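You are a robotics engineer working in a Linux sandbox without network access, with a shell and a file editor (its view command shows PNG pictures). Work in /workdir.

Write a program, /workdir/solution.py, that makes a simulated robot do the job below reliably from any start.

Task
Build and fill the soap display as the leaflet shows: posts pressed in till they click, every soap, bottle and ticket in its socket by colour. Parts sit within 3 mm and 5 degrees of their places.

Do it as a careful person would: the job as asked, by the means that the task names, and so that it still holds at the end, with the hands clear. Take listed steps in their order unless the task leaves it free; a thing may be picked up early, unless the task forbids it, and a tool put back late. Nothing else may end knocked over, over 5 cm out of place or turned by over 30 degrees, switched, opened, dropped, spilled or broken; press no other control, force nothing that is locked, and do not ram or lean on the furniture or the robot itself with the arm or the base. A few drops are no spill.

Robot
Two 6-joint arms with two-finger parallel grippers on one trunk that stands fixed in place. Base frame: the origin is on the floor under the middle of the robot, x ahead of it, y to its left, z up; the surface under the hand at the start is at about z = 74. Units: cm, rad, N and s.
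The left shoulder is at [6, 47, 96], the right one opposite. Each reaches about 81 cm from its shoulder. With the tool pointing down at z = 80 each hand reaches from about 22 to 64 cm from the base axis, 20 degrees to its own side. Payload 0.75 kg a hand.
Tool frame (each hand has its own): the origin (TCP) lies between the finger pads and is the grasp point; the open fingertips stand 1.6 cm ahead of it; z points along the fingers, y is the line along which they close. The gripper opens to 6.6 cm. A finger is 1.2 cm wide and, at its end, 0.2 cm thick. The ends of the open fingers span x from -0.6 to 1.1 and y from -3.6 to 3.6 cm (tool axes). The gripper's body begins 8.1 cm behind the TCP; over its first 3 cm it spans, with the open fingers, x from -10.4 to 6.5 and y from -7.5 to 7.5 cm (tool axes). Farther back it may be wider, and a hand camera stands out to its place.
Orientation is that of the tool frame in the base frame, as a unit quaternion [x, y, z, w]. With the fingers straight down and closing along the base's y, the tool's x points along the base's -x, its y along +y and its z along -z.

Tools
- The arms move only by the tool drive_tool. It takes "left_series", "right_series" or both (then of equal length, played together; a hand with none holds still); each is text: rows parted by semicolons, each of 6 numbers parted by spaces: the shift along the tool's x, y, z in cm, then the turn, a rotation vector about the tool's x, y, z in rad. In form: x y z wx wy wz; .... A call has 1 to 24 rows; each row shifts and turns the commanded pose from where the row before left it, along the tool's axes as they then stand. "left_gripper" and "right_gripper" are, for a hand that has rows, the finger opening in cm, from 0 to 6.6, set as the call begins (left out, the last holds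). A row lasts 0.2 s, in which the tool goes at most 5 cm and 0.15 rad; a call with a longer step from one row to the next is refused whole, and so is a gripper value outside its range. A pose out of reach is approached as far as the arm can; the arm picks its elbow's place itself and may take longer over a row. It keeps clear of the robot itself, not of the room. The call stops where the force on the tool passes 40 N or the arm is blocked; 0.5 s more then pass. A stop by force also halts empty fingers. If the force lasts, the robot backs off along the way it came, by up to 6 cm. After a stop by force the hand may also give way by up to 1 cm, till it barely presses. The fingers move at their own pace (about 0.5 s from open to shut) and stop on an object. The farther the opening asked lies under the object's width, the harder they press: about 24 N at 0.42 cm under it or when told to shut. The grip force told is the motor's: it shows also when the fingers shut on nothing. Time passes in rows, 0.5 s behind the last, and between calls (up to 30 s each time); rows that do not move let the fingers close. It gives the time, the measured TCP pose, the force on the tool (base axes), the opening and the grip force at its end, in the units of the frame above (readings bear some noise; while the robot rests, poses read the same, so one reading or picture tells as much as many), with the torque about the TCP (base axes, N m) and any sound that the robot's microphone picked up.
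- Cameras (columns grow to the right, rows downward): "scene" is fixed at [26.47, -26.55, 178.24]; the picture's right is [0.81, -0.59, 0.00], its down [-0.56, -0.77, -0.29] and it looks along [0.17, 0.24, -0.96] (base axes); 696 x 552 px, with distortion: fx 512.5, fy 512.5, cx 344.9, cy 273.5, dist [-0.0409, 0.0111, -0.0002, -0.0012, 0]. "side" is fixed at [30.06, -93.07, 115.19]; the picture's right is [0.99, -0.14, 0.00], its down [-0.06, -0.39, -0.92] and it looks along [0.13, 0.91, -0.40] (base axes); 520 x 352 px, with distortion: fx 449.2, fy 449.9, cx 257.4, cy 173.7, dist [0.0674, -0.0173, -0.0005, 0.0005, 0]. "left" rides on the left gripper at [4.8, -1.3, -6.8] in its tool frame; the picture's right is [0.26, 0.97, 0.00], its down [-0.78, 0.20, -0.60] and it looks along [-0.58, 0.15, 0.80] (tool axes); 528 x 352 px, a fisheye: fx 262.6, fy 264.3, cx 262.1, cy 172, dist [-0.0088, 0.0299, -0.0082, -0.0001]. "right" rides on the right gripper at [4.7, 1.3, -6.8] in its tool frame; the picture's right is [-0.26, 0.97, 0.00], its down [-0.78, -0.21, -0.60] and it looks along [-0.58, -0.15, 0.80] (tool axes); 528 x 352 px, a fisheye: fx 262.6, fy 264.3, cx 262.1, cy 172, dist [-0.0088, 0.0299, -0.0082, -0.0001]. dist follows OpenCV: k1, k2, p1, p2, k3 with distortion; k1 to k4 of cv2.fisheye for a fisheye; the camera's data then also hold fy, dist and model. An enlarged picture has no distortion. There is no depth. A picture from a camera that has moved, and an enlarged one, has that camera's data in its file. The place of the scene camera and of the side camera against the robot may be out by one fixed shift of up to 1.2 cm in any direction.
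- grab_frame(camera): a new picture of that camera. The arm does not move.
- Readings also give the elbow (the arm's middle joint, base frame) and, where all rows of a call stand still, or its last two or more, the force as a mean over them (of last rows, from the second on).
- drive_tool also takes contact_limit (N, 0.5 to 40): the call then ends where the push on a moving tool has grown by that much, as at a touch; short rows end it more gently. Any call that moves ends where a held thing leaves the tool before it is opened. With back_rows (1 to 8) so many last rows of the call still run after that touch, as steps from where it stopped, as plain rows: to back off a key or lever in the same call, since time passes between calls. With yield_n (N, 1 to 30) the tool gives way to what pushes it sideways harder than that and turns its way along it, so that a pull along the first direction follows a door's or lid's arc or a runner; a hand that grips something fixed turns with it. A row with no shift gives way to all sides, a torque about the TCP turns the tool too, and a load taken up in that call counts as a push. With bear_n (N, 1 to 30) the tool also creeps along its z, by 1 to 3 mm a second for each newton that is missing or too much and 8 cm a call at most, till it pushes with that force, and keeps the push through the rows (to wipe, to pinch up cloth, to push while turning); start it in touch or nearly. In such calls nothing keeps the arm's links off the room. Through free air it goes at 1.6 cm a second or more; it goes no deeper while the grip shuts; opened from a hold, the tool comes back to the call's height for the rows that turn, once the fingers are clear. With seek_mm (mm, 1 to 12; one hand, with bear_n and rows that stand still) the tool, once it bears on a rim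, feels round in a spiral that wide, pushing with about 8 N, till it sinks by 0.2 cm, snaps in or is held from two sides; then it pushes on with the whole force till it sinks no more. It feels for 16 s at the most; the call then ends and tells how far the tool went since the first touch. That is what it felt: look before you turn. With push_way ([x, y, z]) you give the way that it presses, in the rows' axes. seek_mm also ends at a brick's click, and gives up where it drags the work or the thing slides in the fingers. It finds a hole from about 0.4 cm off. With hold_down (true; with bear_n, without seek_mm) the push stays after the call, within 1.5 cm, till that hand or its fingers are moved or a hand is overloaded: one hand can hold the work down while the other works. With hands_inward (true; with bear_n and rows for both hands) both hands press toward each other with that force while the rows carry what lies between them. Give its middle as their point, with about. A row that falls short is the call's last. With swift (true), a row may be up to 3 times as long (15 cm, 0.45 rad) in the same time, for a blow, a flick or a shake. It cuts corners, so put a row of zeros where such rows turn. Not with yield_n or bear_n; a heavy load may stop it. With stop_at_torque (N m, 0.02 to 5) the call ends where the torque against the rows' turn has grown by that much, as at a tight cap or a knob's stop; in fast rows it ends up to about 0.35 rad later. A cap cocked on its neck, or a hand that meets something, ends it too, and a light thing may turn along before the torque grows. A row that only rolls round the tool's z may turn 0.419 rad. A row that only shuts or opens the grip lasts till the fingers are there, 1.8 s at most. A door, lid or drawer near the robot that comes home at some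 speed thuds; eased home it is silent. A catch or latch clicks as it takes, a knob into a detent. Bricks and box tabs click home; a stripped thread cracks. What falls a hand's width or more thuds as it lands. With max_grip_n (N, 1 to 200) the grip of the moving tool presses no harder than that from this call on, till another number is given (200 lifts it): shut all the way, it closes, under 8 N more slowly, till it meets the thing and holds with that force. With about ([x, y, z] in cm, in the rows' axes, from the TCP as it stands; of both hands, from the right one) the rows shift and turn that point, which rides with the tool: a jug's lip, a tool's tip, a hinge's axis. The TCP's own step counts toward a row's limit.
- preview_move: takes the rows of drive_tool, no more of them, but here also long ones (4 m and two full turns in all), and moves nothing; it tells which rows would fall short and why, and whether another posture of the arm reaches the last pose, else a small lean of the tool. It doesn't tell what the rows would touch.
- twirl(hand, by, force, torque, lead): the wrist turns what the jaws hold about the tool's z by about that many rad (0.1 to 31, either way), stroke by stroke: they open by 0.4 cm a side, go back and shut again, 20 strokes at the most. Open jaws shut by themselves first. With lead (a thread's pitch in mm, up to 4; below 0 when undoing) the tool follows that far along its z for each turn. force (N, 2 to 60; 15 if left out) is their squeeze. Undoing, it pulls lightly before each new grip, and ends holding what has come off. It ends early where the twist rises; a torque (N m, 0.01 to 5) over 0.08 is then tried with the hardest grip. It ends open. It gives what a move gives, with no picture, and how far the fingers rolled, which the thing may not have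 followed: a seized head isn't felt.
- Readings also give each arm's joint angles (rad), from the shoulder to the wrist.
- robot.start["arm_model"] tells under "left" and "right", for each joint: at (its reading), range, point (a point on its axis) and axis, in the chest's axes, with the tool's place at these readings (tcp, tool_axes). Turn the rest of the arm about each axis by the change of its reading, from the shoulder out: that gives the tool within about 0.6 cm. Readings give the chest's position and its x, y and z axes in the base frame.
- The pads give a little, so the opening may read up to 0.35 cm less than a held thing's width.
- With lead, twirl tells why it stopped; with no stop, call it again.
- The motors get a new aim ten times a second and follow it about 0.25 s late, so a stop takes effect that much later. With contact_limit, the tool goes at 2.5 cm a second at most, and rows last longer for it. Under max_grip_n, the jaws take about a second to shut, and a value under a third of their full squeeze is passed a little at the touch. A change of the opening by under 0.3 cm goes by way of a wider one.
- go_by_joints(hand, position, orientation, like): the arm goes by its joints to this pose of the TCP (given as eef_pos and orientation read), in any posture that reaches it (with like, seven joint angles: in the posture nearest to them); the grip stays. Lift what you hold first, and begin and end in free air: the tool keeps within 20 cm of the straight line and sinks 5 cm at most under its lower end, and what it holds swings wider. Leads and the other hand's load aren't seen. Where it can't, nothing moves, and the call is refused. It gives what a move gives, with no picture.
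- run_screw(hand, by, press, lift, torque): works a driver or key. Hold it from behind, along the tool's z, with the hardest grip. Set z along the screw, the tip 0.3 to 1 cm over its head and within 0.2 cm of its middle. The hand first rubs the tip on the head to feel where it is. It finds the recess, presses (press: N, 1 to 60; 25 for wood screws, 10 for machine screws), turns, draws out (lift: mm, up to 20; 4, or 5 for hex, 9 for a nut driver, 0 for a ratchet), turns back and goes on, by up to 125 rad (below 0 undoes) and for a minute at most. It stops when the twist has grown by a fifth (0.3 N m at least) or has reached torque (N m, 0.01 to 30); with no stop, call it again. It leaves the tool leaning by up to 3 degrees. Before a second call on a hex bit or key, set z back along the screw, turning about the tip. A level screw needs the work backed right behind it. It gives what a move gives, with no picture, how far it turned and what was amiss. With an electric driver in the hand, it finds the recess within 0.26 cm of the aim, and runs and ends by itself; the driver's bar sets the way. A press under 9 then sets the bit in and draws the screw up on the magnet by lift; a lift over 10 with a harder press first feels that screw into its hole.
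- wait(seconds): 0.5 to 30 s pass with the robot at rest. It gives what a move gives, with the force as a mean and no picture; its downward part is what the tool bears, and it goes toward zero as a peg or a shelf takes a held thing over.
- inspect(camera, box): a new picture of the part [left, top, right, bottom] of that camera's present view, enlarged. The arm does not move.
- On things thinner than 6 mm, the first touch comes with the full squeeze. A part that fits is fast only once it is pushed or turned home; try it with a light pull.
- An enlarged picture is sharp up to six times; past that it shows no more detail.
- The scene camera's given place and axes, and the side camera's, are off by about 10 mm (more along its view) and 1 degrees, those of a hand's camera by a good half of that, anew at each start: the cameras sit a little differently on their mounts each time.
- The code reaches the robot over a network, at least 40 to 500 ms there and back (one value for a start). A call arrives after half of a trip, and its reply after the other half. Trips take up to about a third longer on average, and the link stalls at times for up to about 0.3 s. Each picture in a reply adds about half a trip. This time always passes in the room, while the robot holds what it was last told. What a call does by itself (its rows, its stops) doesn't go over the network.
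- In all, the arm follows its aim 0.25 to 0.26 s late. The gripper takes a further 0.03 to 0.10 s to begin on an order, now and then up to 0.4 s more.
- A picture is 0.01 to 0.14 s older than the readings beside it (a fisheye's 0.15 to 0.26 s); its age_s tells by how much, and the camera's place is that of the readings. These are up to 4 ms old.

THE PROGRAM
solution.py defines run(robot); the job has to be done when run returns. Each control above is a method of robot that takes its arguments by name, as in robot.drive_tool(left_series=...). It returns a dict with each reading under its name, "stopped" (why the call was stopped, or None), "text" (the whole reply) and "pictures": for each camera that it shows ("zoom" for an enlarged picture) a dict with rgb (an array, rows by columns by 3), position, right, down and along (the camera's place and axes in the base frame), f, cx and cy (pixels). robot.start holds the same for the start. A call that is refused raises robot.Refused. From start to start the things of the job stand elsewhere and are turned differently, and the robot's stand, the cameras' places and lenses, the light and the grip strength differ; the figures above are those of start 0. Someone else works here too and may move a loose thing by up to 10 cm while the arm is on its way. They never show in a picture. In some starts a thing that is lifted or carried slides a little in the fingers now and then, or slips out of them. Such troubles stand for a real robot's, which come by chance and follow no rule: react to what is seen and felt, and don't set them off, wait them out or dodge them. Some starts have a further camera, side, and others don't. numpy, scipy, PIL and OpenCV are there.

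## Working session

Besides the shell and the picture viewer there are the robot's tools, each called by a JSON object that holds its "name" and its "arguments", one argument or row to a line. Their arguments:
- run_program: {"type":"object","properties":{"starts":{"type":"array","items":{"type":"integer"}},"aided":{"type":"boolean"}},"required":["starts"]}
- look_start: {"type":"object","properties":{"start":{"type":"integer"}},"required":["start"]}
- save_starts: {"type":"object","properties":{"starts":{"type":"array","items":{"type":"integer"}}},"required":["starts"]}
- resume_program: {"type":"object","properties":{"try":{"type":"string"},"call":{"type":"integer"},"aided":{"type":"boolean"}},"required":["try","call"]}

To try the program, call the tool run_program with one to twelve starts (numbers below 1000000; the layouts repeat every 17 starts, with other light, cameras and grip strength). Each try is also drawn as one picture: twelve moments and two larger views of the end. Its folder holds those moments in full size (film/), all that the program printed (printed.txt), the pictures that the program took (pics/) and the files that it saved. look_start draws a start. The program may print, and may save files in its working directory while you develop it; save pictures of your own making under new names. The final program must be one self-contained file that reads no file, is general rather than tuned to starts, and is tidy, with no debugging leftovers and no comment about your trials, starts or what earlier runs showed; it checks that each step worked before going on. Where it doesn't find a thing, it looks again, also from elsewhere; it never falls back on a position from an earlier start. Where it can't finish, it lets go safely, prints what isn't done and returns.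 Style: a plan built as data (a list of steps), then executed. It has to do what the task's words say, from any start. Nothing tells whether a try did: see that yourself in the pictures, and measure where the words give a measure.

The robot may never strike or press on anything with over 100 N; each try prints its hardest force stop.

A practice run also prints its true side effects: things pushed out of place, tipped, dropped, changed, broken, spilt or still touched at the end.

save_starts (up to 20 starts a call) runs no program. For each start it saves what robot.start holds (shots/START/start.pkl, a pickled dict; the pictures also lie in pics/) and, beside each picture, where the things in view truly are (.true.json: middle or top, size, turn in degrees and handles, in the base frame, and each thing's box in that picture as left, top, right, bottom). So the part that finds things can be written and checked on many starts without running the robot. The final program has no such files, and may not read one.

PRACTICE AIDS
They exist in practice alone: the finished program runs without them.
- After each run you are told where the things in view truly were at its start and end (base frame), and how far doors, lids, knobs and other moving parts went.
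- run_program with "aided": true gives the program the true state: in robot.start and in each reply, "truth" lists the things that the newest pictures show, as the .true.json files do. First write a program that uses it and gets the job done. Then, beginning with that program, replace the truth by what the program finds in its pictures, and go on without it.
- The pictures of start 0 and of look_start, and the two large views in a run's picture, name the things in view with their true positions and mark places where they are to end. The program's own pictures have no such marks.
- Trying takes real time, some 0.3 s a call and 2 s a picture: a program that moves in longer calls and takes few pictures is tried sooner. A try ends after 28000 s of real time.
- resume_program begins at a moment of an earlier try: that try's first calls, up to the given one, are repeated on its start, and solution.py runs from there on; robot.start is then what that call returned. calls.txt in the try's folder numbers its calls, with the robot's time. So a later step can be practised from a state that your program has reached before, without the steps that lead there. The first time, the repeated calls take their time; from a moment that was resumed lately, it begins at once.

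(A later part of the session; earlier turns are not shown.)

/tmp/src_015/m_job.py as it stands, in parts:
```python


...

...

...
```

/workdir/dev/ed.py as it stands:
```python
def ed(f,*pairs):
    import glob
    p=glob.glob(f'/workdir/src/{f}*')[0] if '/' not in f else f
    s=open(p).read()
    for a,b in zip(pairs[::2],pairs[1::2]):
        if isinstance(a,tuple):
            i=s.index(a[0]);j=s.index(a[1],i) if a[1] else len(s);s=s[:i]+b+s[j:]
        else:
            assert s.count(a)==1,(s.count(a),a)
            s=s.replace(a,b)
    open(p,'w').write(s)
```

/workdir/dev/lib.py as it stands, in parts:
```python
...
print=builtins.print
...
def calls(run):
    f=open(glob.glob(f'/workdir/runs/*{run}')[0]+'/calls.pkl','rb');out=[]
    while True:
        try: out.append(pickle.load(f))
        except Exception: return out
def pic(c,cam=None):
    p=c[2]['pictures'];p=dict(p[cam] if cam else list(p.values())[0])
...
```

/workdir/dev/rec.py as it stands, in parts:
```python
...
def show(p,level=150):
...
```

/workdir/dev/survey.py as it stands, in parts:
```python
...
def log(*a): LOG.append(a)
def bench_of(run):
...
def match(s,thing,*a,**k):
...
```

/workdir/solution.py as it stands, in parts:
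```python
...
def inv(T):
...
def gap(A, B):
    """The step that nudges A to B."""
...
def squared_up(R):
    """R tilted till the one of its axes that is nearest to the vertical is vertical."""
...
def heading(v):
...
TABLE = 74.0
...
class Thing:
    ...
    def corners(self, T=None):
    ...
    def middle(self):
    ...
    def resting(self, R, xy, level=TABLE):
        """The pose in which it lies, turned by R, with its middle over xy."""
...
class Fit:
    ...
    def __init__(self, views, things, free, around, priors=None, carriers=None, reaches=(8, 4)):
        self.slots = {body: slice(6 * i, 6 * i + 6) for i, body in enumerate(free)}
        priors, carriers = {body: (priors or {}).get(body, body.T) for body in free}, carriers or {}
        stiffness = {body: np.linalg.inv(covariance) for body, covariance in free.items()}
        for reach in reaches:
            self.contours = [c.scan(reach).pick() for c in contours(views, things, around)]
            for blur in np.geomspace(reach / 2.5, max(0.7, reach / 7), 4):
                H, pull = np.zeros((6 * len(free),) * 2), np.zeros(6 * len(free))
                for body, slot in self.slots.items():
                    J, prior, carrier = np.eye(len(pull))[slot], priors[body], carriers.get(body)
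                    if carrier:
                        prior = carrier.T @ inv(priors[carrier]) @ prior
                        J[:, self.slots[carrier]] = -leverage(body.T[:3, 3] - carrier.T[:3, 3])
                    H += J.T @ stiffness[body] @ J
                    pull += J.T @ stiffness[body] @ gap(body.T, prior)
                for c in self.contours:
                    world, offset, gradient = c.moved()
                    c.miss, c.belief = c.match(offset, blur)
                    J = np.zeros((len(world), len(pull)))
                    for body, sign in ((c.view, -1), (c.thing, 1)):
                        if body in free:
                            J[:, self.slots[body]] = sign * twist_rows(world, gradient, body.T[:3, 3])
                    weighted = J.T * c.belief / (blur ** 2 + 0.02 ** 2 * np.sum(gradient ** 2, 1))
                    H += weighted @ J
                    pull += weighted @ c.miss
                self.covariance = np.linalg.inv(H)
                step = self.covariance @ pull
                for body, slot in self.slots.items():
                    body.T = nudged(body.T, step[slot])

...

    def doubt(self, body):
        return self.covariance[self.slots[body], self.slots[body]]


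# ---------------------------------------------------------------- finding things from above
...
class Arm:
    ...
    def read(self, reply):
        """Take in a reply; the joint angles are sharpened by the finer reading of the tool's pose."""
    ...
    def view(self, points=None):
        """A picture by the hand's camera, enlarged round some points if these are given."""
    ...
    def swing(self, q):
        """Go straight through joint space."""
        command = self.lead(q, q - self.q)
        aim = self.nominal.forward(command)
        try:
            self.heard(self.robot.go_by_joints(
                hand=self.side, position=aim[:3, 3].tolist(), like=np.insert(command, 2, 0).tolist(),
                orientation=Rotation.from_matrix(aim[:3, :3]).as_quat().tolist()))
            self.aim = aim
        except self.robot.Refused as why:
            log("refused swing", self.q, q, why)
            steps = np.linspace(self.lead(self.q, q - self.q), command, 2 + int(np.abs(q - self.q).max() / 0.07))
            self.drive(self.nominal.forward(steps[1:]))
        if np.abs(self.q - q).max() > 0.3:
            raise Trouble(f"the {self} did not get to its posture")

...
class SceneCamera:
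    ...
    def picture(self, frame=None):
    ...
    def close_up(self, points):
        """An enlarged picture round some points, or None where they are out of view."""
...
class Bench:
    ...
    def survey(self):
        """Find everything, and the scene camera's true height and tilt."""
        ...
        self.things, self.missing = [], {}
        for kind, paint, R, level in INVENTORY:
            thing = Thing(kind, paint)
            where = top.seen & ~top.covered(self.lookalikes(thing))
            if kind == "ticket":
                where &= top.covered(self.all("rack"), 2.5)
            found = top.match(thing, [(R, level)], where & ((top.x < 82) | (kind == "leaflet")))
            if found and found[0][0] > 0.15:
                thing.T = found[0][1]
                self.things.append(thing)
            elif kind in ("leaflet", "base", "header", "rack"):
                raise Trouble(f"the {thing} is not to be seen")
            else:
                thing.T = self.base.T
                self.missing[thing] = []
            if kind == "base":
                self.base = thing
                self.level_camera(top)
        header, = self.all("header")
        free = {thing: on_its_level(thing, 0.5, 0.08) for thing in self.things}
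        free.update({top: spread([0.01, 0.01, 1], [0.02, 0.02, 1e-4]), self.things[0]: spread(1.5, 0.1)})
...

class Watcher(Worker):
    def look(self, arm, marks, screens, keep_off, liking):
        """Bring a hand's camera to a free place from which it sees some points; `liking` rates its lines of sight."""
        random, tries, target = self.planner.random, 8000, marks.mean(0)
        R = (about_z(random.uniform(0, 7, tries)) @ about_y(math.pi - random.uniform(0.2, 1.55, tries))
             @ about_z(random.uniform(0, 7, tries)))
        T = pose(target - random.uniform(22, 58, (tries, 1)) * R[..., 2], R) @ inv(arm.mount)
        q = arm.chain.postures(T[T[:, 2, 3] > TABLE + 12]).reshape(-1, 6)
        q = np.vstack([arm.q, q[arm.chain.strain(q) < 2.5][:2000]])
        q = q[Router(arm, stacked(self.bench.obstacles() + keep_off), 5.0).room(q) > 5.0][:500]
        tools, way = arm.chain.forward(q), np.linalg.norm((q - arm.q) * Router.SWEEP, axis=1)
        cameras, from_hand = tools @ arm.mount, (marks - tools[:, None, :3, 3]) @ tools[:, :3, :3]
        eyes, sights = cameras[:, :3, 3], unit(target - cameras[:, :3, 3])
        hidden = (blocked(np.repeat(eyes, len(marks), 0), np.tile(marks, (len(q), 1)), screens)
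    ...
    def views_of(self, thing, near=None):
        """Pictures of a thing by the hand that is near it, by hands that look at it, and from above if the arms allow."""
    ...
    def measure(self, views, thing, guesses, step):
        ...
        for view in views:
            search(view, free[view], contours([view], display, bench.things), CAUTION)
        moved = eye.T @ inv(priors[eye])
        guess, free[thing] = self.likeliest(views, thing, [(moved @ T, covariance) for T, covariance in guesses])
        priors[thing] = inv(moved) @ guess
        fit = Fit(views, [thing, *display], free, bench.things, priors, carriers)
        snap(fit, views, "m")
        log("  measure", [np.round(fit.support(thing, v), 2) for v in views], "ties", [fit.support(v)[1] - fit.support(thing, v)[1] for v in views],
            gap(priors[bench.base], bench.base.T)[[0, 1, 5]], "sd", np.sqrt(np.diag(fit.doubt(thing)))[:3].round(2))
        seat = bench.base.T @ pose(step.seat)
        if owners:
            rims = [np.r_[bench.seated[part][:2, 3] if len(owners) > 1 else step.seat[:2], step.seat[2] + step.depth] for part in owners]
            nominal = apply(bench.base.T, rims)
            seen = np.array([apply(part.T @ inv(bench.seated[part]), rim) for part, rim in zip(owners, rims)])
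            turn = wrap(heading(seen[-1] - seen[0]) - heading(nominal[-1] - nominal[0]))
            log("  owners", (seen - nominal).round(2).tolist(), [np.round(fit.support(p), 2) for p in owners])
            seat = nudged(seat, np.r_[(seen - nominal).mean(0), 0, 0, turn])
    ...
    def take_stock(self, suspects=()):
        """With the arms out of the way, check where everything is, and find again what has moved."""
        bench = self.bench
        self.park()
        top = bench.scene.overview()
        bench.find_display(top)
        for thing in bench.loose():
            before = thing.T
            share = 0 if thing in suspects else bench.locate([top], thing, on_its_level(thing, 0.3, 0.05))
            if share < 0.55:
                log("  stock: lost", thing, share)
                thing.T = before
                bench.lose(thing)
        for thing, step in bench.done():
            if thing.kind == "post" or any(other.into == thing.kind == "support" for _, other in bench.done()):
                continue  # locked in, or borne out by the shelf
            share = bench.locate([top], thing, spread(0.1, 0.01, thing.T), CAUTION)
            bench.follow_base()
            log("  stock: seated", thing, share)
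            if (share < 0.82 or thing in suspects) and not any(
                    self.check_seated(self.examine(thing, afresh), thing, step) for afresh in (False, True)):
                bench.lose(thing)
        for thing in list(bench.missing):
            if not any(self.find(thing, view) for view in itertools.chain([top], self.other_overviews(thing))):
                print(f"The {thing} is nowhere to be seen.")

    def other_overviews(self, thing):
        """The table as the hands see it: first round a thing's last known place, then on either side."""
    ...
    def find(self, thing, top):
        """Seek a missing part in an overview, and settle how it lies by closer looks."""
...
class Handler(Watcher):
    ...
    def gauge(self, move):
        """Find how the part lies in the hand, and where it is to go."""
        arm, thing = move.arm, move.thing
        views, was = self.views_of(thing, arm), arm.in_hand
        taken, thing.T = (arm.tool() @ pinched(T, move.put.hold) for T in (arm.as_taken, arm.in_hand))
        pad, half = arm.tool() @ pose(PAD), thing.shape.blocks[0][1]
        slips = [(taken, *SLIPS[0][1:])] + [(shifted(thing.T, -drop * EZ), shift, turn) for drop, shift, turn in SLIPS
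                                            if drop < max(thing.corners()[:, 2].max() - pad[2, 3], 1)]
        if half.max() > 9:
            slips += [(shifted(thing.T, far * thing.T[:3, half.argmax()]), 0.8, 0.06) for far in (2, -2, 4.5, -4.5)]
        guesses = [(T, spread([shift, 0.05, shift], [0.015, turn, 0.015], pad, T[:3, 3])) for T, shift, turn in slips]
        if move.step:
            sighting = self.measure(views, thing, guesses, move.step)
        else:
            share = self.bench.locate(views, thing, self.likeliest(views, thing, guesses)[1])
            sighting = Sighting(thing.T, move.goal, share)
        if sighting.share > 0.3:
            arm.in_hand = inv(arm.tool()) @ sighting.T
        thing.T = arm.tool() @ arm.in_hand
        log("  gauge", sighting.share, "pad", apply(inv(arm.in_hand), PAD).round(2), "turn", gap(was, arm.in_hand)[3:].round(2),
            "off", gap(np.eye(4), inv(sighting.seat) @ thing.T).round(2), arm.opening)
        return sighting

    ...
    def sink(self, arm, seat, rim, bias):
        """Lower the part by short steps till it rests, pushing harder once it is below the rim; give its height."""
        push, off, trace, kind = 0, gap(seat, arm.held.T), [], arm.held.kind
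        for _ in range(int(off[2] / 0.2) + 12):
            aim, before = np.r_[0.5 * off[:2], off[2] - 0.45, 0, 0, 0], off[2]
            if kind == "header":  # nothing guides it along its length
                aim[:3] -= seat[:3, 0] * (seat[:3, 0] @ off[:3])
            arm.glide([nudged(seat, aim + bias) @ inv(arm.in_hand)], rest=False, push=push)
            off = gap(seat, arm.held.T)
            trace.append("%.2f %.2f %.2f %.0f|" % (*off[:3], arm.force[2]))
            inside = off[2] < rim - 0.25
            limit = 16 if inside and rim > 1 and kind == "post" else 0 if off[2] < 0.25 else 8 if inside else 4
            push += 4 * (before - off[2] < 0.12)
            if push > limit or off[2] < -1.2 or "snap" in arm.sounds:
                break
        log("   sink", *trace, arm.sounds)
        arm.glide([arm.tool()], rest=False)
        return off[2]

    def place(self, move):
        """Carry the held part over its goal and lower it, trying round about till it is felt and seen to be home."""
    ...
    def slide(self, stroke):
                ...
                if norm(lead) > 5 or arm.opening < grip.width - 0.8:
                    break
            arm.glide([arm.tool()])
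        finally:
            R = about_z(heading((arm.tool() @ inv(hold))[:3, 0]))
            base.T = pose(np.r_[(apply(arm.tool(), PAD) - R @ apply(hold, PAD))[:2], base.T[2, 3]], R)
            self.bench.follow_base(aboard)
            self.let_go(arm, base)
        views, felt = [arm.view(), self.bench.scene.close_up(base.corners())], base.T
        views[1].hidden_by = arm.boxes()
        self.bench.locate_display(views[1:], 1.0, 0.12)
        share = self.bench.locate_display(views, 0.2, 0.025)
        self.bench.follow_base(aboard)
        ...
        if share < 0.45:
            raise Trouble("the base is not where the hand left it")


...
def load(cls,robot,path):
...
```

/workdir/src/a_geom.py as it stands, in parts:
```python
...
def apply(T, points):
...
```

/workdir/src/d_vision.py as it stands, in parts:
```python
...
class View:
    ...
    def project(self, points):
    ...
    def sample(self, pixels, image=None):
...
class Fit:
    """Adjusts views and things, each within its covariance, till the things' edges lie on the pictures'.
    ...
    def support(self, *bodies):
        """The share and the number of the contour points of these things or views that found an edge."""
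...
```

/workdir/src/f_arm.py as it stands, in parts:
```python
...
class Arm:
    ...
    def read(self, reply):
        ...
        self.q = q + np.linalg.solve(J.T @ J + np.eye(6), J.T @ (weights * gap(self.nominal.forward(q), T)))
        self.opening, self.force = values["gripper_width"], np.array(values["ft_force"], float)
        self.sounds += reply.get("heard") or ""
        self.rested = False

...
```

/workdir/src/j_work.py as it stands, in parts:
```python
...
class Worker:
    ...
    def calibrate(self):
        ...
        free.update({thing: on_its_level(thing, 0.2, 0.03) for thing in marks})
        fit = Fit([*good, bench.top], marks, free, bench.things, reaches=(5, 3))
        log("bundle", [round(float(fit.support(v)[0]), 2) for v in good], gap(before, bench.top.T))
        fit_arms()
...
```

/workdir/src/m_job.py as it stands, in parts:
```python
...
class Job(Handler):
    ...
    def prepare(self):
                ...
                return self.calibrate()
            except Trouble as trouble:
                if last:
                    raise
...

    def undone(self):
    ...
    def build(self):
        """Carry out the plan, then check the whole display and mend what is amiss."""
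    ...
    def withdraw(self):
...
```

```bash
cd /workdir && cat src/i_planner.py
```

```text
# ---------------------------------------------------------------- the leaflet's steps, and how to bring them within reach

# seat: the part's place in the base's frame; into: the kind of part that has its socket; depth: that socket's
Step = namedtuple("Step", "kind paint seat into depth")

PLAN = ([Step("support", "wood", (x, y, 0), "base", 1.1) for x, y in SUPPORT_SLOTS]
        + [Step("shelf", "wood", (0, 2.6, 5.5), "support", 1.1)]
        + [Step("post", "white", (x, y, 0), "base", 1.2) for x, y in POST_HOLES]
        + [Step("header", "teal", (0, 6.6, 19.3), "post", 2.2)]
        + [Step("bottle", paint, (x, 2.6, 6.1), "shelf", 1.2) for x, paint in zip(BOTTLE_WELLS, ("orange", "white", "white", "orange"))]
        + [Step("soap", paint, (x, SOAP_ROW, -1.2), "base", 1.2) for x, paint in zip(COLUMNS, COLOURS)]
        + [Step("ticket", paint, (x, TICKET_ROW, -1.2), "base", 1.2) for x, paint in zip(COLUMNS, COLOURS)])

# the base is slid to one place for each of these; the header would creep along its forks if it were slid later
STAGES = [("support", "shelf"), ("post", "header", "bottle", "soap", "ticket")]

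Transfer = namedtuple("Transfer", "cost arm thing goal width take put step", defaults=[None])
Demand = namedtuple("Demand", "arm holds costs")  # tool poses in some frame, any one of which would do
Stroke = namedtuple("Stroke", "arm grip q path blockers")  # the poses through which the base slides; things in its way
Shift = namedtuple("Shift", "estimate spent strokes end")
STROKE_COST, ASIDE_COST, RELAY_COST, UNDONE_COST = 4.0, 5.0, 8.0, 50.0
MOVABLE = ("soap", "bottle", "support", "post", "shelf")  # these may be put aside, in this order
RELAY_COSTS = {"shelf": 20.0, "header": np.inf, "ticket": 14.0}  # these lack room, or hardly stand


def demand(arm, holds, costs):
    """Of the holds with a finite cost, the cheapest for each orientation of the hand."""
    holds, costs = holds.reshape(-1, 4, 4), np.broadcast_to(costs, holds.shape[:-2]).ravel()
    order = np.argsort(costs)[:np.isfinite(costs).sum()]
    order = order[np.unique(np.rint(50 * holds[order, :3, :2]).astype(int).reshape(-1, 6), axis=0, return_index=True)[1]]
    return Demand(arm, holds[order], costs[order])


def least_cost(demands, frames):
    """For each frame, the cost of the easiest way to meet one of the demands there."""
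    best = np.full(len(frames), np.inf)
    for arm, holds, costs in demands:
        wrists = (frames[:, :3] @ backed_off(holds, arm.chain.hand)[:, :, 3].T) - arm.chain.root[:3, 3:]
        span = np.linalg.norm(wrists, axis=1) / (arm.chain.upper + arm.chain.fore)
        likely = np.argsort(costs + excess(span, 0.8, 0.93) + 100 * (span > 0.98), axis=1)[:, :6]
        frame, rank = np.nonzero(np.take_along_axis(span, likely, 1) < 0.98)
        hold = likely[frame, rank]
        np.minimum.at(best, frame, costs[hold] + effort(arm.chain, frames[frame] @ holds[hold])[0])
    return best


def arcs(points, angles, lengths):
    """How the base slides, in its own frame, when it is pulled at these points in these directions."""
    turns = np.outer(points[:, 0] * np.sin(angles) - points[:, 1] * np.cos(angles), lengths) / 13.0 ** 2
    chords = about_z(angles[:, None] + turns / 2)[..., 0] * (lengths * np.sinc(turns / 2 / math.pi))[..., None]
    return pose(chords, about_z(turns))


class Planner:
    def __init__(self, arms, bench):
        self.arms, self.bench, self.random = arms, bench, np.random.default_rng(0)
        self.grips = dict(GRIPS)

    def shun(self, kind, hold):
        """Make the grips that resemble one which has failed dearer."""
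        grips = self.grips[kind]
        alike = ((symmetries(kind)[:, None] @ grips.T)[..., :3, 2] @ hold[:3, 2]).max(0) > 0.97
        self.grips[kind] = grips._replace(cost=grips.cost + alike)

    def parts_for(self, step):
        return [thing for thing in self.bench.loose() if (thing.kind, thing.paint) == (step.kind, step.paint)]

    def stances(self, thing, T, spread_, gone=(), extra=()):
        obstacles = stacked([*self.bench.obstacles(but=[thing, *gone]), *extra])
        return [stances(arm, thing.kind, T, GRIPS[thing.kind], spread_, obstacles) for arm in self.arms]

    def transfer(self, thing, goal, takes=None, puts=None):
        """The easiest way to carry a thing to a goal in one grip; its cost is infinite where there is none."""
        grips, ways = self.grips[thing.kind], []
        takes, puts = takes or self.stances(thing, thing.T, SPREAD_TO_TAKE), puts or self.stances(thing, goal, SPREAD_TO_LEAVE)
        for arm, take, put in zip(self.arms, takes, puts):
            cost = grips.cost + take.cost + put.cost
            best = cost.argmin()
            ways.append(Transfer(cost[best], arm, thing, goal, grips.width[best], pick_row(take, best), pick_row(put, best)))
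        return min(ways, key=lambda way: way.cost)

    def spots(self, thing, keep_out, count=9000):
        """Free places for a thing, and a cost for each that grows with the nearness of its neighbours and of the table's edge."""
        bench, random = self.bench, self.random
        rests = random.choice([thing.resting(R, np.zeros(2)) for R in (RESTS[thing.kind][0], squared_up(thing.T[:3, :3]))], count)
        places, turns = random.uniform((20, -40, 0), (62, 45, 0), (count, 3)), random.uniform(0, 2 * math.pi, count)
        places[::3], turns[::3] = random.normal(thing.middle() * (1, 1, 0), (8, 5, 0), (count // 3, 3)), random.normal(0, 0.2, count // 3)
        for shelf in bench.all("shelf") * (thing.kind == "support"):  # lying between the arms, it serves as a table too
            places[:300] = apply(shelf.T, random.uniform((-8, 0, 1.8), (8, 0, 1.8), (300, 3))) - TABLE * EZ
        poses = pose(places, about_z(turns)) @ rests
        local, halves = stacked(thing.boxes(np.eye(4)))
        room = clearance(poses[:, None] @ local, halves, stacked(bench.standing(but=[thing]) + list(keep_out)), 6.0)
        room[(places[:, 2] > 1) & (room > -0.3)] = 4.0
        overhang = bench.overhang(thing, poses)
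        free = (room > 1.2) & (overhang < 0.5)
        return poses[free], excess(room[free], 6.0, 2.5) + excess(overhang[free], -6.0, -1.5)

    def detour(self, thing, puts=None, keep_out=(), to_come=(), further=True):
        """The easiest transfer to a free spot, from which a second one reaches the stances `puts`, if given."""
        grips, (spots, cost) = self.grips[thing.kind], self.spots(thing, keep_out)
        takes = self.stances(thing, thing.T, SPREAD_TO_TAKE)
        holds = symmetries(thing.kind)[:, None] @ grips.T
        to_it, from_it = (least_cost([demand(arm, holds, grips.cost + end.cost) for arm, end in zip(self.arms, ends)], spots)
                          for ends in (takes, puts or takes))
        hope, ways, onward = cost + to_it + from_it, [], []

        def way_by(spot):
            there = self.stances(thing, spots[spot], SPREAD_TO_TAKE, extra=to_come)
            first, second = self.transfer(thing, spots[spot], takes, there), self.transfer(thing, None, there, puts or takes)
            if np.isfinite(second.cost):
                onward.append(there)
            return first._replace(cost=cost[spot] + first.cost + second.cost)

        for _ in range(min(40, np.isfinite(hope).sum())):
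            i = hope.argmin()
            hope[i], way = np.inf, way_by(i)
            if np.isfinite(way.cost):
                ways.append(way)
                if len(ways) == 4:
                    break
            else:
                hope += 0.3 * (spots[:, 2, :3] @ spots[i, 2, :3] > 0.9)
        if puts and further and not ways:  # it takes yet another spot to turn the thing
            unusual = spots[:, 2, :3] @ RESTS[thing.kind][0][2] < 0.9
            ways = [way_by(i) for i in np.argsort(cost + from_it + 99 * unusual)[:5]]
            if onward:
                roomiest = max(onward, key=lambda ends: sum(np.isfinite(end.cost).sum() for end in ends))
                way = self.detour(thing, roomiest, keep_out, to_come, further=False)
                ways.append(way._replace(cost=way.cost + RELAY_COST))
        return min(ways, key=lambda way: way.cost, default=Transfer(np.inf, None, thing, thing.T, 0, None, None))

    def next_move(self, step):
        """The transfer to make next for a step: its part to its seat or to a handier spot, or a neighbour out of the way."""
        goal, parts = self.bench.base.T @ pose(step.seat), self.parts_for(step)
        for other in self.neighbours(parts[0].boxes(goal) + parts[0].boxes(shifted(goal, LIFT * EZ)), 0.4):
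            if other not in self.parts_for(step):
                return self.detour(other)
            parts = [other]
        puts = self.stances(parts[0], goal, SPREAD_TO_LEAVE)
        ways = [self.transfer(part, goal, puts=puts)._replace(step=step) for part in parts]
        if min(way.cost for way in ways) > RELAY_COST:
            extra = RELAY_COSTS.get(step.kind, RELAY_COST) - 4
            ways += [way._replace(cost=way.cost + extra) for way in (self.detour(part, puts) for part in parts)]
        if np.isinf(min(way.cost for way in ways)) and np.isinf(self.grip_cost(parts[0])):
            near = [other for other in self.neighbours(parts[0].boxes(), 10.0) if other not in parts and other.kind != "header"]
            if np.isfinite(self.grip_cost(parts[0], near)):
                for other in near:
                    way = self.detour(other, keep_out=[(T, half + 10) for T, half in parts[0].boxes()])
                    ways.append(way._replace(cost=way.cost + min(self.grip_cost(parts[0], [other]), 20)))
        return min(ways, key=lambda way: way.cost)

    def neighbours(self, boxes, within):
        return [thing for thing in self.bench.loose() if clearance(*stacked(thing.boxes()), stacked(boxes), within) < within]

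    def grip_cost(self, thing, gone=()):
        return min(take.cost.min() for take in self.stances(thing, thing.T, SPREAD_TO_TAKE, gone))

    def outlook(self, steps, shift):
        """For each part that a shift would sweep or hem in: the stances at its seat, and the display by then."""
        bench = self.bench
        wanted = {thing: (None, []) for stroke in shift.strokes for thing in stroke.blockers}
        with bench.imagined():
            bench.move_base(shift.end)
            for step in steps:
                bench.follow_base()
                cost, part = min(((self.grip_cost(part), part) for part in self.parts_for(step)), key=lambda pair: pair[0])
                if part in wanted or part.kind in MOVABLE and cost > RELAY_COST and self.grip_cost(part, bench.display()) < cost - 3:
                    wanted[part] = (self.stances(part, bench.base.T @ pose(step.seat), SPREAD_TO_LEAVE),
                                    [b for thing in bench.display() for b in thing.boxes()])
                bench.seated[part] = pose(step.seat)
        return wanted

    def clear_and_slide(self, steps, shift):
        """Imagine a shift's strokes, with the parts in its way put aside as soon as they can be; None if they cannot."""
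        bench, actions, wanted = self.bench, [], self.outlook(steps, shift)
        yard = [(pose(shift.end[:3, 3]), np.array([30, 19, 5]))]
        for i, stroke in enumerate([*shift.strokes, None]):
            swept = [b for later in shift.strokes[i:] for T in later.path[::-2] for b in bench.base.boxes(T)]
            for thing in sorted(wanted, key=lambda part: MOVABLE.index(part.kind)):
                (puts, to_come), keep_out = wanted[thing], swept + yard * (thing.kind in ("soap", "bottle"))
                move = self.detour(thing, puts, keep_out, to_come)
                if np.isinf(move.cost) and puts:
                    move = self.detour(thing, None, keep_out, to_come)
                if np.isfinite(move.cost):
                    actions.append(move)
                    thing.T = move.goal
                    del wanted[thing]
                elif stroke and thing in stroke.blockers:
                    log("  stuck", thing, i)
                    return None
            if stroke:
                actions.append(stroke)
                bench.move_base(stroke.path[-1])
        return actions

    def rehearse(self, steps, limit):
        """Imagine some steps and give their cost; one that cannot be done counts much."""
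        bench, cost = self.bench, 0
        for step in itertools.takewhile(lambda _: cost < limit, steps):
            own = 0
            for _ in range(3):
                move = self.next_move(step)
                move.thing.T, own = move.goal, own + move.cost
                if move.step or np.isinf(own):
                    break
            cost += min(own if move.step else np.inf, UNDONE_COST * (2 if step is steps[0] else 1))
            bench.seated[move.thing if move.step else self.parts_for(step)[0]] = pose(step.seat)
            bench.follow_base()
        if steps[0].kind not in STAGES[-1]:  # the base has to be slid on from here
            cost += min(self.grip_cost(bench.base), UNDONE_COST)
        return cost

    def arrangement(self, steps):
        """The transfers and strokes that bring the base to where some steps are easiest, their own trouble counted."""
        best, least, tried = [], np.inf, []
        for shift in sorted(self.shifts(steps), key=lambda other: other.estimate):
            if len(tried) == 14 or 1.2 * shift.estimate + 2 > least:
                break
            if not shift.strokes or all(norm(gap(shift.end, other) / np.repeat([3.5, 0.25], 3)) > 1 for other in tried):
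                tried.append(shift.end)
                with self.bench.imagined():
                    actions = self.clear_and_slide(steps, shift)
                    if actions is None:
                        continue
                    cost = shift.spent + sum(ASIDE_COST + 0.2 * move.cost for move in actions if isinstance(move, Transfer))
                    cost += self.rehearse(steps, least - cost)
                log("  rehearsed", shift.end[:2, 3], math.degrees(heading(shift.end[:3, 0])), [getattr(a, "thing", a.arm.side[0]) for a in actions], shift.estimate, cost)
                if cost < least:
                    best, least = actions, cost
        return best

    def display_boxes(self, seated):
        """The table and the seated parts, in the base's frame."""
        return [box((-60, 60), (-60, 60), (-9, -2.35))] + [b for thing, T in seated.items() for b in thing.boxes(T)]

    def demands(self, steps):
        """For each step, the tool poses in the base's frame that would seat its part; then those that slide it on."""
        seated = dict(self.bench.seated)
        for step in steps:
            grips = self.grips[step.kind]
            takes = {thing: np.array([take.cost for take in self.stances(thing, thing.T, SPREAD_TO_TAKE, seated)])
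                     for thing in self.parts_for(step) if thing not in seated}
            thing = min(takes, key=lambda part: takes[part].min())
            holds = pose(step.seat) @ symmetries(step.kind)[:, None] @ grips.T
            cost, down = np.full(holds.shape[:2], np.inf), holds[..., 2, 2] < 0.2
            cost[down] = crowding(holds[down], np.broadcast_to(grips.width + SPREAD_TO_LEAVE, down.shape)[down],
                                  stacked(self.display_boxes(seated) + self.bench.base.boxes(np.eye(4))))
            relay = RELAY_COSTS.get(step.kind, RELAY_COST) + min(takes[thing].min(), RELAY_COST)
            yield [demand(arm, holds, cost + grips.cost + np.minimum(take, relay)) for arm, take in zip(self.arms, takes[thing])]
            seated[thing] = pose(step.seat)
        if len(seated) < len(PLAN):
            grips = self.base_grips(seated)
            yield [demand(arm, grips.T, grips.cost) for arm in self.arms]

    def base_grips(self, seated):
        grips, around = self.grips["base"], stacked(self.display_boxes(seated))
        return grips._replace(cost=grips.cost + 0.5 * crowding(grips.T, grips.width + SPREAD_TO_TAKE, around))

    def pulls(self, arm, frames, grips, around):
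        """Random strokes from some poses of the base: (index of the pose, grips, postures, paths, cost at each point)."""
        origin, grips = self.random.integers(len(frames), size=12000), pick_row(grips, self.random.integers(len(grips.T), size=12000))
        cost, q = effort(arm.chain, frames[origin] @ grips.T)
        keep = np.flatnonzero(cost + grips.cost < 5)[:min(2500, 700 * len(frames))]
        origin, grips, cost, q = origin[keep], pick_row(grips, keep), cost[keep], q[keep]
        lengths = np.arange(0, 21, 1.25)
        paths = frames[origin, None] @ arcs((grips.T @ pose(PAD))[:, :3, 3], self.random.uniform(0, 2 * math.pi, len(q)), lengths)
        tools = paths @ grips.T[:, None]
        postures = arm.chain.postures(tools)
        postures = postures[np.arange(len(q)), :, np.abs(postures[:, 0] - q[:, None]).sum(-1).argmin(-1)]
        smooth = np.abs(np.diff(postures, axis=1, prepend=postures[:, :1])).max(-1) < 0.5
        local, halves = stacked(PALM_BOXES + [CAMERA_BOX] + finger_hulls(3.0)[:2])
        smooth[:, ::2] &= clearance(tools[:, ::2, None] @ local, halves, around, 0.3) > 0.2
        smooth[:, ::2] &= arm.body_room(postures[:, ::2], 4.1) > 4.0
        strain = np.maximum.accumulate(np.where(smooth, arm.chain.strain(postures), np.inf), axis=1)
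        return origin, grips, q, paths, STROKE_COST + (grips.cost + 0.3 * cost)[:, None] + 0.5 * strain + 0.04 * lengths

    def shifts(self, steps):
        """Ways to slide the base, each with an estimate of what it and some steps after it would cost."""
        bench, demands, grips = self.bench, list(self.demands(steps)), self.base_grips(self.bench.aboard())
        sliding = [bench.base, *bench.aboard()]
        movable = [thing for thing in bench.loose() if thing.kind in MOVABLE and thing not in sliding]
        strip = [box((0, bench.near_edge + 6), (-60, 60), (TABLE, TABLE + 1)) for thing in movable if thing.kind == "shelf"]
        around, fixed = stacked(bench.standing(sliding)), stacked(bench.standing(sliding + movable) + strip)
        (slab, half), = bench.base.boxes(np.eye(4))

        def too_near(paths, obstacles):
            room = clearance(paths[:, :, None] @ slab, half + 20 * EZ, obstacles, 1.6)
            return np.logical_or.accumulate(room < np.minimum(1.5, room[:, :1] - 0.1 + 0.12 * np.arange(room.shape[1])), axis=1)

        def total(frames, spent, limit):
            spent = spent + excess(bench.overhang(bench.base, frames), 0.5, 2.0)
            for step_demands in demands:
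                hopeful = spent < limit
                spent[hopeful] += np.minimum(least_cost(step_demands, frames[hopeful]),
                                             UNDONE_COST * (2 if step_demands is demands[0] else 1))
            return spent

        frames, spent, moved, ways = bench.base.T[None], np.zeros(1), np.zeros((1, len(movable)), bool), [[]]
        found, known = [Shift(total(frames, spent, np.inf)[0], 0, [], bench.base.T)], {}
        for _ in range(6):
            reached, limit = {}, min(shift.estimate for shift in found) + 15
            for arm in self.arms:
                origin, held, q, paths, cost = self.pulls(arm, frames, grips, around)
                cost[too_near(paths, fixed) | np.logical_or.accumulate(bench.overhang(bench.base, paths) > 5, axis=1)] = np.inf
                swept = np.zeros((*cost.shape, len(movable)), bool)
                for thing in movable:
                    room_for_it = self.neighbours(thing.boxes(), 8.0) if thing.kind == "shelf" else []
                    together = [other is thing or other in room_for_it and other.kind in ("soap", "bottle") for other in movable]
                    swept[..., together] |= too_near(paths, stacked(thing.boxes()))[..., None]
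                swept &= ~moved[origin, None]
                cost += spent[origin, None] + ASIDE_COST * swept.sum(-1)
                cells = np.rint(np.dstack([paths[..., :2, 3] / 2, np.arctan2(paths[..., 1, 0], paths[..., 0, 0]) / 0.14])).tolist()
                for i, j in np.argwhere(cost < limit - len(steps)).tolist():
                    cell = tuple(cells[i][j])
                    if j > 1 and cost[i, j] < known.get(cell, np.inf):
                        stroke = Stroke(arm, pick_row(held, i), q[i], paths[i, :j + 1], list(itertools.compress(movable, swept[i, j])))
                        known[cell] = cost[i, j]
                        reached[cell] = paths[i, j], cost[i, j], moved[origin[i]] | swept[i, j], ways[origin[i]] + [stroke]
            if not reached:
                break
            *columns, ways = zip(*reached.values())
            frames, spent, moved = map(np.array, columns)
            found += [Shift(estimate, spent[i] - ASIDE_COST * moved[i].sum(), ways[i], frames[i])
                      for i, estimate in enumerate(total(frames, spent, limit)) if estimate < limit]
        return found
```

```bash
cd /workdir && cat dev/lying.py dev/drops.py dev/si; grep -c "" runs/021*/log.txt | head -3; grep -h "slipped\|left the tool\|leaves" runs/01[5-9]*/log.txt runs/020*/log.txt | grep -v "while placing" | cut -c1-150 | head -40
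```

```text
# planner: can lying parts be recovered?  python3 dev/lying.py count kinds...
import os;os.environ['OMP_NUM_THREADS']=os.environ['OPENBLAS_NUM_THREADS']='1'
exec(open('/workdir/dev/lib.py').read())
from multiprocessing import Pool
def log(*a):pass
def case(run,kind,k):
    rng=np.random.default_rng([int(run[-3:]),k]);i=[s.kind for s in PLAN].index(kind)+rng.integers(sum(s.kind==kind for s in PLAN))
    for n in states(run)[::-1]:
        w=state(run,n,Job)
        if len(w.bench.seated)<=i: break
    b,p=w.bench,w.planner;step=w.undone()[0];t=p.next_move(step).thing
    local,halves=stacked(t.boxes(np.eye(4)))
    while 1:
        rest=rng.integers(len(RESTS[kind]));R=about_z(rng.uniform(0,7))@RESTS[kind][rest]
        if R[2,2]>.9: continue
        f=rng.uniform(0,1)**1.5;xy=t.middle()*(1-f)+f*apply(b.base.T,step.seat)+rng.normal(size=3)*3
        for lev in (0,1.4,2.2):
            T=t.resting(R,xy,TABLE+lev)
            if lev and clearance(pose([*xy[:2],TABLE+lev])[None],np.ones(3)*.01,stacked(b.standing([t])))>.05: continue
            if clearance(T@local,halves,stacked(b.standing([t])))>-.1 and b.overhang(t,T)<1: t.T=T;return w,t,step,rest
def one(a):
    w,t,step,rest=case(*a);b=w.bench;s='%d(%.0f,%.0f,%.0f r%d)'%(a[2],*t.middle()-TABLE*EZ,rest);t0=time.time()
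    try:
        for _ in range(9):
            if t in b.seated: break
            for m in w.next_actions(w.agenda()):
                if isinstance(m,Stroke): b.move_base(m.path[-1]);s+=' >';continue
                s+=' %s%.0f'%('' if m.thing is t else m.thing.kind[:2],m.cost);m.thing.T=m.goal
                if m.step: b.seated[m.thing]=pose(m.step.seat)
        else: s+=' LOOP'
    except Trouble: s+=' FAIL g%.0f'%w.planner.grip_cost(t)
    return s+(' %.0fs'%(time.time()-t0) if time.time()-t0>20 else '')
if __name__=='__main__':
  with Pool(2) as P:
    for k in sys.argv[2:]:
        for r in (190,200,205,208,215): print(r,k,*P.map(one,[('020_start%d'%r,k,j) for j in range(int(sys.argv[1]))],1),sep=' | ',flush=True)
CAP=4500;MOST_SETBACKS=4
def run(robot):
    w=Job(Rec(robot));rng=np.random.default_rng(int(abs(robot.start['left_eef_pos'][0]*1e4+robot.start['right_eef_pos'][1]*100)))
    inject(w,rng)
    def go():
        w.prepare();save(w,'cal');w.build()
    finish(w,go)
def inject(w,rng):
    left={'support':rng.random()<.4,'shelf':rng.random()<.3,'post':rng.random()<.4,'header':rng.random()<.25,'bottle':1,'soap':1,'ticket':2}
    chance={'support':.6,'shelf':1,'post':.5,'header':1,'bottle':.5,'soap':.5,'ticket':.6}
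    place=Job.place;swing=Arm.swing;drive=Arm.drive;doom={}
    def release(a):
        doom.clear();log('INJECT',a.held,a.held.middle().round(1),'up',a.held.T[:3,2].round(1));t,a.held=a.held,None
        a.grip(a.opening+1.);t.T=a.tool()@a.in_hand;a.held=t;a.grip(0)
    def my_place(s,move):
        k=move.thing.kind
        if left[k] and rng.random()<chance[k] and not getattr(move.thing,'dropped',0):
            left[k]-=1;move.thing.dropped=1;doom[move.arm]=rng.choice([1,2,9])
        return place(s,move)
    def my_swing(a,q):
        if a.held and a in doom:
            doom[a]=9;swing(a,a.q+(q-a.q)*min(1,rng.uniform(0.05,.9)/max(.6,np.abs(q-a.q).max())));release(a)
        swing(a,q)
    def my_drive(a,*x,**k):
        drive(a,*x,**k)
        if a.held and a in doom:
            doom[a]-=1
            if not doom[a]: release(a)
    Job.place=my_place;Arm.swing=my_swing;Arm.drive=my_drive
#!/usr/bin/env python3
# compact story of each try
import sys,glob,re
for d in sorted(glob.glob(f'/workdir/runs/{sys.argv[1]}*')):
    out=[]
    for l in open(d+'/log.txt'):
        h=l.split();n=h[0][1:] if h else ''
        if '=== slide' in l: out.append('>')
        elif '=== carry' in l: out.append(('~' if h[6]=='None' else '')+h[5][:2]);k=len(out)-1;c=0;nm=out[-1]
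        elif ' sink ' in l and l[0]=='[': c+=1;out[k]=nm+(str(c) if c>1 else '')
        elif 'INJECT' in l: out.append('\n   DROP@%s z%.0f'%(n,float(re.findall(r'([\d.]+) *\] up',l)[0])-74))
        elif '  find ' in l:
            m=re.findall(r'\[([^\]]*)\]',l)
            if len(m)>3: p=list(map(float,m[2].split()));out.append('f(%.2f %.0f,%.0f,%.1f u%.1f)'%(max(map(float,m[1].split())),p[0],p[1],p[2]-74,float(m[3].split()[2])) if max(map(float,m[1].split()))>.57 else 'f')
            else: out.append('f?')
        elif 'PRINT' in l and not('slipped' in l and 'DROP' in out[-1]): out.append('{%s %s}'%(n,re.sub(r'Taking stock, as |the ','',l.split('PRINT')[1].strip())[:34]))
        elif 'DONE' in l and l[0]=='[': out.append(l.split('undone:')[1].strip()[:60])
    print('#'+d[-3:],*out)
runs/021_start216/log.txt:611
runs/021_start217/log.txt:919
runs/021_start218/log.txt:559
[100 174]   !! go_by_joints stopped (right hand): the held thing left the tool; the commanded pose is now the measured one None None
[102 178] PRINT Taking stock, as the wood support has slipped out of the fingers.
[162 254]   !! drive_tool stopped in row 1 (right hand): the held thing left the tool; the commanded pose is now the measured one None None
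[164 257] PRINT Taking stock, as the wood support has slipped out of the fingers.
[1458 1876]   !! drive_tool stopped in row 6 (left hand): the held thing left the tool; the commanded pose is now the measured one None None
[1460 1880] PRINT Taking stock, as the yellow soap has slipped out of the fingers.
[601 768]   !! drive_tool stopped in row 14 (left hand): the held thing left the tool; the commanded pose is now the measured one None None
[239 351] PRINT Taking stock, as the white post has slipped out of the fingers.
[1628 1734] PRINT Taking stock, as the white post has slipped out of the fingers.
[1843 1982]   !! drive_tool stopped in row 6 (left hand): the held thing left the tool; the commanded pose is now the measured one None None
[1845 1985] PRINT Taking stock, as the yellow soap has slipped out of the fingers.
[187 308]   !! go_by_joints stopped (right hand): the held thing left the tool; the commanded pose is now the measured one None None
[189 312] PRINT Taking stock, as the wood shelf has slipped out of the fingers.
    raise Trouble(f"the {thing} has slipped out of the fingers")
<run_path>.Trouble: the white post has slipped out of the fingers
[660 958]   !! go_by_joints stopped (left hand): the held thing left the tool; the commanded pose is now the measured one
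[660 958] PRINT Taking stock, as the pink soap has slipped out of the fingers.
[295 464] PRINT Taking stock, as the white post has slipped out of the fingers.
[296 465]   !! go_by_joints stopped (right hand): the held thing left the tool; the commanded pose is now the measured one
[296 465] PRINT Backing off, as the left arm was stopped (stopped (right hand): the held thing left the tool; the commanded pose is now the measured o
[160 246]   !! drive_tool stopped in row 4 (right hand): the held thing left the tool; the commanded pose is now the measured one
[160 246] PRINT Taking stock, as the wood support has slipped out of the fingers.
```

```bash
cd /workdir && cat > /tmp/p.py <<'EOF'
exec(open('/workdir/dev/ed.py').read())
ed('d_','''
    def doubt(self, body):
        return self.covariance[self.slots[body], self.slots[body]]
''','',
'''        self.slots = {body''','''        slots = {body''',
'''                for body, slot in self.slots.items():
                    J, prior''','''                for body, slot in slots.items():
                    J, prior''',
'J[:, self.slots[carrier]]','J[:, slots[carrier]]','J[:, self.slots[body]]','J[:, slots[body]]',
'''                self.covariance = np.linalg.inv(H)
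                step = self.covariance @ pull
                for body, slot in self.slots.items():''','''                step = np.linalg.solve(H, pull)
                for body, slot in slots.items():''',
'c.miss, c.belief = c.match(offset, blur)','miss, c.belief = c.match(offset, blur)','weighted @ c.miss','weighted @ miss')
ed('f_','''        except self.robot.Refused as why:
            log("refused swing", self.q, q, why)''','''        except self.robot.Refused:
            log("refused swing", self.q, q, sys.exc_info()[1])''')
ed('k_',''', "sd", np.sqrt(np.diag(fit.doubt(thing)))[:3].round(2))''',')',
'''            if not any(self.find(thing, view) for view in itertools.chain([top], self.other_overviews(thing))):
                print(f"The {thing} is nowhere to be seen.")''',
'''            elsewhere = self.other_overviews(thing) if self.vain_searches[thing] < 2 else []
            if not any(self.find(thing, view) for view in itertools.chain([top], elsewhere)):
                self.vain_searches[thing] += 1
                print(f"The {thing} is nowhere to be seen.")''',
'''class Watcher(Worker):
''','''class Watcher(Worker):
    def __init__(self, robot):
        super().__init__(robot)
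        self.vain_searches = Counter()

''',
'''        thing.T = found
        del''','''        thing.T = found
        on_table = thing.resting(squared_up(found[:3, :3]), thing.middle())
        if not thing.shape.drums and np.abs(thing.corners(on_table) - thing.corners()).max() < 0.3 or thing.middle()[2] < TABLE:
            thing.T = on_table
        del''')
ed('l_','''        views, was = self.views_of(thing, arm), arm.in_hand
''','''        views = self.views_of(thing, arm)
        was = arm.in_hand  #dev
''',
'''        push, off, trace, kind = 0, gap(seat, arm.held.T), [], arm.held.kind
''','''        push, off, kind = 0, gap(seat, arm.held.T), arm.held.kind
        trace = []  #dev
''',
'''arm.force[2]))
''','''arm.force[2]))  #dev
''',
'''        except Trouble as trouble:
            log("  while placing:", trouble)''','''        except Exception:
            log("  while placing:", sys.exc_info()[1])''',
'''        views, felt = [arm.view(), self.bench.scene.close_up(base.corners())], base.T
''','''        views = [arm.view(), self.bench.scene.close_up(base.corners()) or self.bench.scene.picture()]
        felt = base.T  #dev
''')
open('/workdir/src/m_job.py','a').write('''

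def run(robot):
    job = Job(robot)
    try:
        job.prepare()
        job.build()
    except Exception as error:
        print(f"Giving up: {error}")
    job.withdraw()
    for step in job.undone():
        print(f"Not done: a {step.paint} {step.kind} is not in its place.")
    if not job.undone():
        print("The display is built and filled.")
''')
EOF
python3 /tmp/p.py
cat > dev/strip.py <<'EOF'
# writes the final solution.py: src without the dev calls
import ast,glob,builtins
s=''.join(open(f).read() for f in sorted(glob.glob('/workdir/src/*.py')))
L=s.split('\n');drop=set(i for i,l in enumerate(L) if l.endswith('#dev'))
for n in ast.walk(ast.parse(s)):
    if isinstance(n,ast.Expr) and isinstance(n.value,ast.Call) and getattr(n.value.func,'id','') in('log','snap','save'):
        drop|=set(range(n.lineno-1,n.end_lineno))
out='\n'.join(l for i,l in enumerate(L) if i not in drop)
t=ast.parse(out);open('/workdir/solution.py','w').write(out)
# crude lint
for f in ast.walk(t):
    if isinstance(f,ast.FunctionDef):
        st={n.id for n in ast.walk(f) if isinstance(n,ast.Name) and isinstance(n.ctx,ast.Store)}|{a.arg for a in f.args.args}
        ld={n.id for n in ast.walk(f) if isinstance(n,ast.Name) and not isinstance(n.ctx,ast.Store)}
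        if st-ld-{'_','self'}: print('unused in',f.name,st-ld-{'_','self'})
used={n.id for n in ast.walk(t) if isinstance(n,ast.Name) and isinstance(n.ctx,ast.Load)}|{n.attr for n in ast.walk(t) if isinstance(n,ast.Attribute) and isinstance(n.ctx,ast.Load)}
made={n.name for n in ast.walk(t) if isinstance(n,(ast.FunctionDef,ast.ClassDef))}|{n.id for n in ast.walk(t) if isinstance(n,ast.Name) and isinstance(n.ctx,ast.Store)}|{(n.asname or n.name) for n in ast.walk(t) if isinstance(n,ast.alias)}|{n.attr for n in ast.walk(t) if isinstance(n,ast.Attribute) and isinstance(n.ctx,ast.Store)}
print('never used',made-used-{'run','_','__init__','__repr__'})
print('undefined',{n.id for n in ast.walk(t) if isinstance(n,ast.Name)}-made-set(dir(builtins))-{a.arg for a in ast.walk(t) if isinstance(a,ast.arg)}-{n.name for n in ast.walk(t) if isinstance(n,ast.ExceptHandler)})
print(out.count('\n'),'lines; longest',max(map(len,out.split('\n'))))
EOF
python3 dev/strip.py
python3 dev/survey.py '02[01]*' | tail -22;python3 - <<'EOF'
exec(open('/workdir/dev/lib.py').read())
R=pickle.load(open('/tmp/survey.pkl','rb'))
for run,sc,th,x in sorted(R,key=lambda r:int(r[0][-3:])%17):
    L=th[0][2];K=[T for k,p,T in th if k=='rack'][0]
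    print(run[-3:],int(run[-3:])%17,(L[:3,3]-[*K[:2,3],0]).round(1),'yaw %.2f tilt %.2f'%(heading(L[:3,0]),math.acos(L[2,2])),end=' | ')
EOF
```

```text
unused in calibrate {'fit'}
never used {'force'}
undefined set()
2326 lines; longest 138
leaflet white   low ['0.31/228', '0.35/217', '0.43/205'] margin ['0.00/206', '0.01/228', '0.03/208']
base    wood    low ['0.92/223', '0.92/194', '0.92/228'] margin ['0.44/215', '0.47/208', '0.49/225']
shelf   wood    low ['0.89/209', '0.89/200', '0.89/208'] margin ['0.22/216', '0.33/200', '0.44/218']
header  teal    low ['0.39/217', '0.45/228', '0.50/208'] margin ['0.22/217', '0.29/228', '0.34/208']
support wood    low ['0.88/217', '0.89/216', '0.89/210'] margin ['0.21/223', '0.25/224', '0.25/208']
soap    pink    low ['0.85/217', '0.85/194', '0.86/215'] margin ['0.63/222', '0.67/219', '0.67/225']
soap    yellow  low ['0.66/218', '0.74/214', '0.75/200'] margin ['0.34/215', '0.50/218', '0.51/220']
soap    green   low ['0.81/217', '0.82/194', '0.84/224'] margin ['0.58/228', '0.64/217', '0.66/216']
soap    blue    low ['0.74/194', '0.78/214', '0.78/204'] margin ['0.58/194', '0.60/204', '0.60/223']
soap    purple  low ['0.78/206', '0.79/210', '0.79/223'] margin ['0.08/217', '0.23/200', '0.61/206']
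bottle  orange  low ['0.48/216', '0.51/200', '0.52/204'] margin ['0.02/225', '0.04/206', '0.23/216']
bottle  white   low ['0.28/208', '0.40/206', '0.41/223'] margin ['0.28/208', '0.40/206', '0.41/223']
post    white   low ['0.40/219', '0.48/222', '0.51/224'] margin ['0.08/219', '0.08/224', '0.12/216']
rack    dark    low ['0.58/228', '0.66/209', '0.67/217'] margin ['0.01/219', '0.02/206', '0.02/204']
ticket  pink    low ['0.56/228', '0.57/217', '0.57/214'] margin ['0.56/228', '0.57/217', '0.57/214']
ticket  yellow  low ['0.40/214', '0.41/225', '0.42/209'] margin ['0.40/214', '0.41/225', '0.42/209']
ticket  green   low ['0.51/217', '0.52/225', '0.52/228'] margin ['0.51/217', '0.52/225', '0.52/228']
ticket  blue    low ['0.46/217', '0.49/228', '0.50/208'] margin ['0.46/217', '0.49/228', '0.50/208']
ticket  purple  low ['0.49/228', '0.51/217', '0.53/208'] margin ['0.49/228', '0.51/217', '0.53/208']
ends [(0.45, '204'), (0.48, '206'), (0.49, '222'), (0.5, '190'), (0.5, '214')]
ends [(0.03, '217'), (0.07, '222'), (0.08, '205'), (0.08, '225'), (0.09, '200')]
ends [(0.07, '210'), (0.09, '217'), (0.09, '218'), (0.1, '205'), (0.1, '225')]
204 0 [29.2 -1.7 75.2] yaw -1.42 tilt 0.55 | 221 0 [29.1 -2.7 75.8] yaw -1.47 tilt 0.54 | 205 1 [27.1 -1.7 75.4] yaw -1.58 tilt 0.53 | 222 1 [26.8 -1.2 75.8] yaw -1.58 tilt 0.53 | 206 2 [ 27.3 -14.6  75.4] yaw -1.36 tilt 0.55 | 223 2 [ 27.7 -14.4  75.2] yaw -1.34 tilt 0.54 | 190 3 [30.1 -0.1 75.7] yaw -1.65 tilt 0.55 | 224 3 [30.2 -0.  74.8] yaw -1.64 tilt 0.55 | 208 4 [30.2 -4.1 75.3] yaw -1.54 tilt 0.53 | 225 4 [29.7 -3.9 75.8] yaw -1.55 tilt 0.53 | 209 5 [32.3 -6.4 75.3] yaw -1.58 tilt 0.54 | 226 5 [32.3 -6.5 75. ] yaw -1.58 tilt 0.55 | 210 6 [29.5 -2.6 75.2] yaw -1.46 tilt 0.53 | 194 7 [30.4 -8.  75.4] yaw -1.55 tilt 0.53 | 228 7 [31.2 -7.5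 74.7] yaw -1.53 tilt 0.53 | 212 8 [28.1 -2.5 75.2] yaw -1.77 tilt 0.55 | 214 10 [25.3 -2.5 75.8] yaw -1.60 tilt 0.53 | 215 11 [29.5 -1.3 75.3] yaw -1.57 tilt 0.53 | 216 12 [25.1 -6.4 75.3] yaw -1.58 tilt 0.54 | 200 13 [27.5 -4.3 75. ] yaw -1.44 tilt 0.55 | 217 13 [26.8 -4.1 75. ] yaw -1.43 tilt 0.54 | 218 14 [24.  -7.9 75.3] yaw -1.51 tilt 0.54 | 219 15 [29.9 -9.4 75.3] yaw -1.66 tilt 0.54 | 220 16 [27.  -4.2 75.3] yaw -1.71 tilt 0.53 | 
```

```bash
cd /workdir && cat > /tmp/p.py <<'EOF'
exec(open('/workdir/dev/ed.py').read())
ed('f_','''        self.opening, self.force = values["gripper_width"], np.array(values["ft_force"], float)
''','''        self.opening = values["gripper_width"]
        self.force = np.array(values["ft_force"], float)  #dev
''')
ed('j_','''        fit = Fit([*good, bench.top]''','''        Fit([*good, bench.top]''','[round(float(fit.support(v)[0]), 2) for v in good]','len(good)')
EOF
python3 /tmp/p.py; cat > /tmp/t.py <<'EOF'
exec(open('/workdir/dev/survey.py').read().split("if __name__")[0])
runs={}
for d in sorted(glob.glob('runs/0[12][0-9]_*')):
    if int(d[5:8]) in(17,19,20,21): runs[int(d.split('start')[1])%17]=os.path.basename(d)
def one(l):
    b=bench_of(runs[l]);b.survey();L=b.things[0].T
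    A,B=np.meshgrid(np.arange(0,20,1/14),np.arange(9.5,0,-1/14))
    im=show(b.top.sample(b.top.project(apply(L,np.dstack([A,0*A,B]))),b.top.rgb),220);cv2.putText(im,str(l),(3,20),0,.7,(0,0,255),2);return im
with Pool(2) as P: I=P.map(one,sorted(runs))
I+=[0*I[0]]*(-len(I)%5)
cv2.imwrite('v/a.png',np.vstack([np.hstack(I[i:i+5]) for i in range(0,len(I),5)]))
EOF
python3 /tmp/t.py
```

```text
(no output)
```

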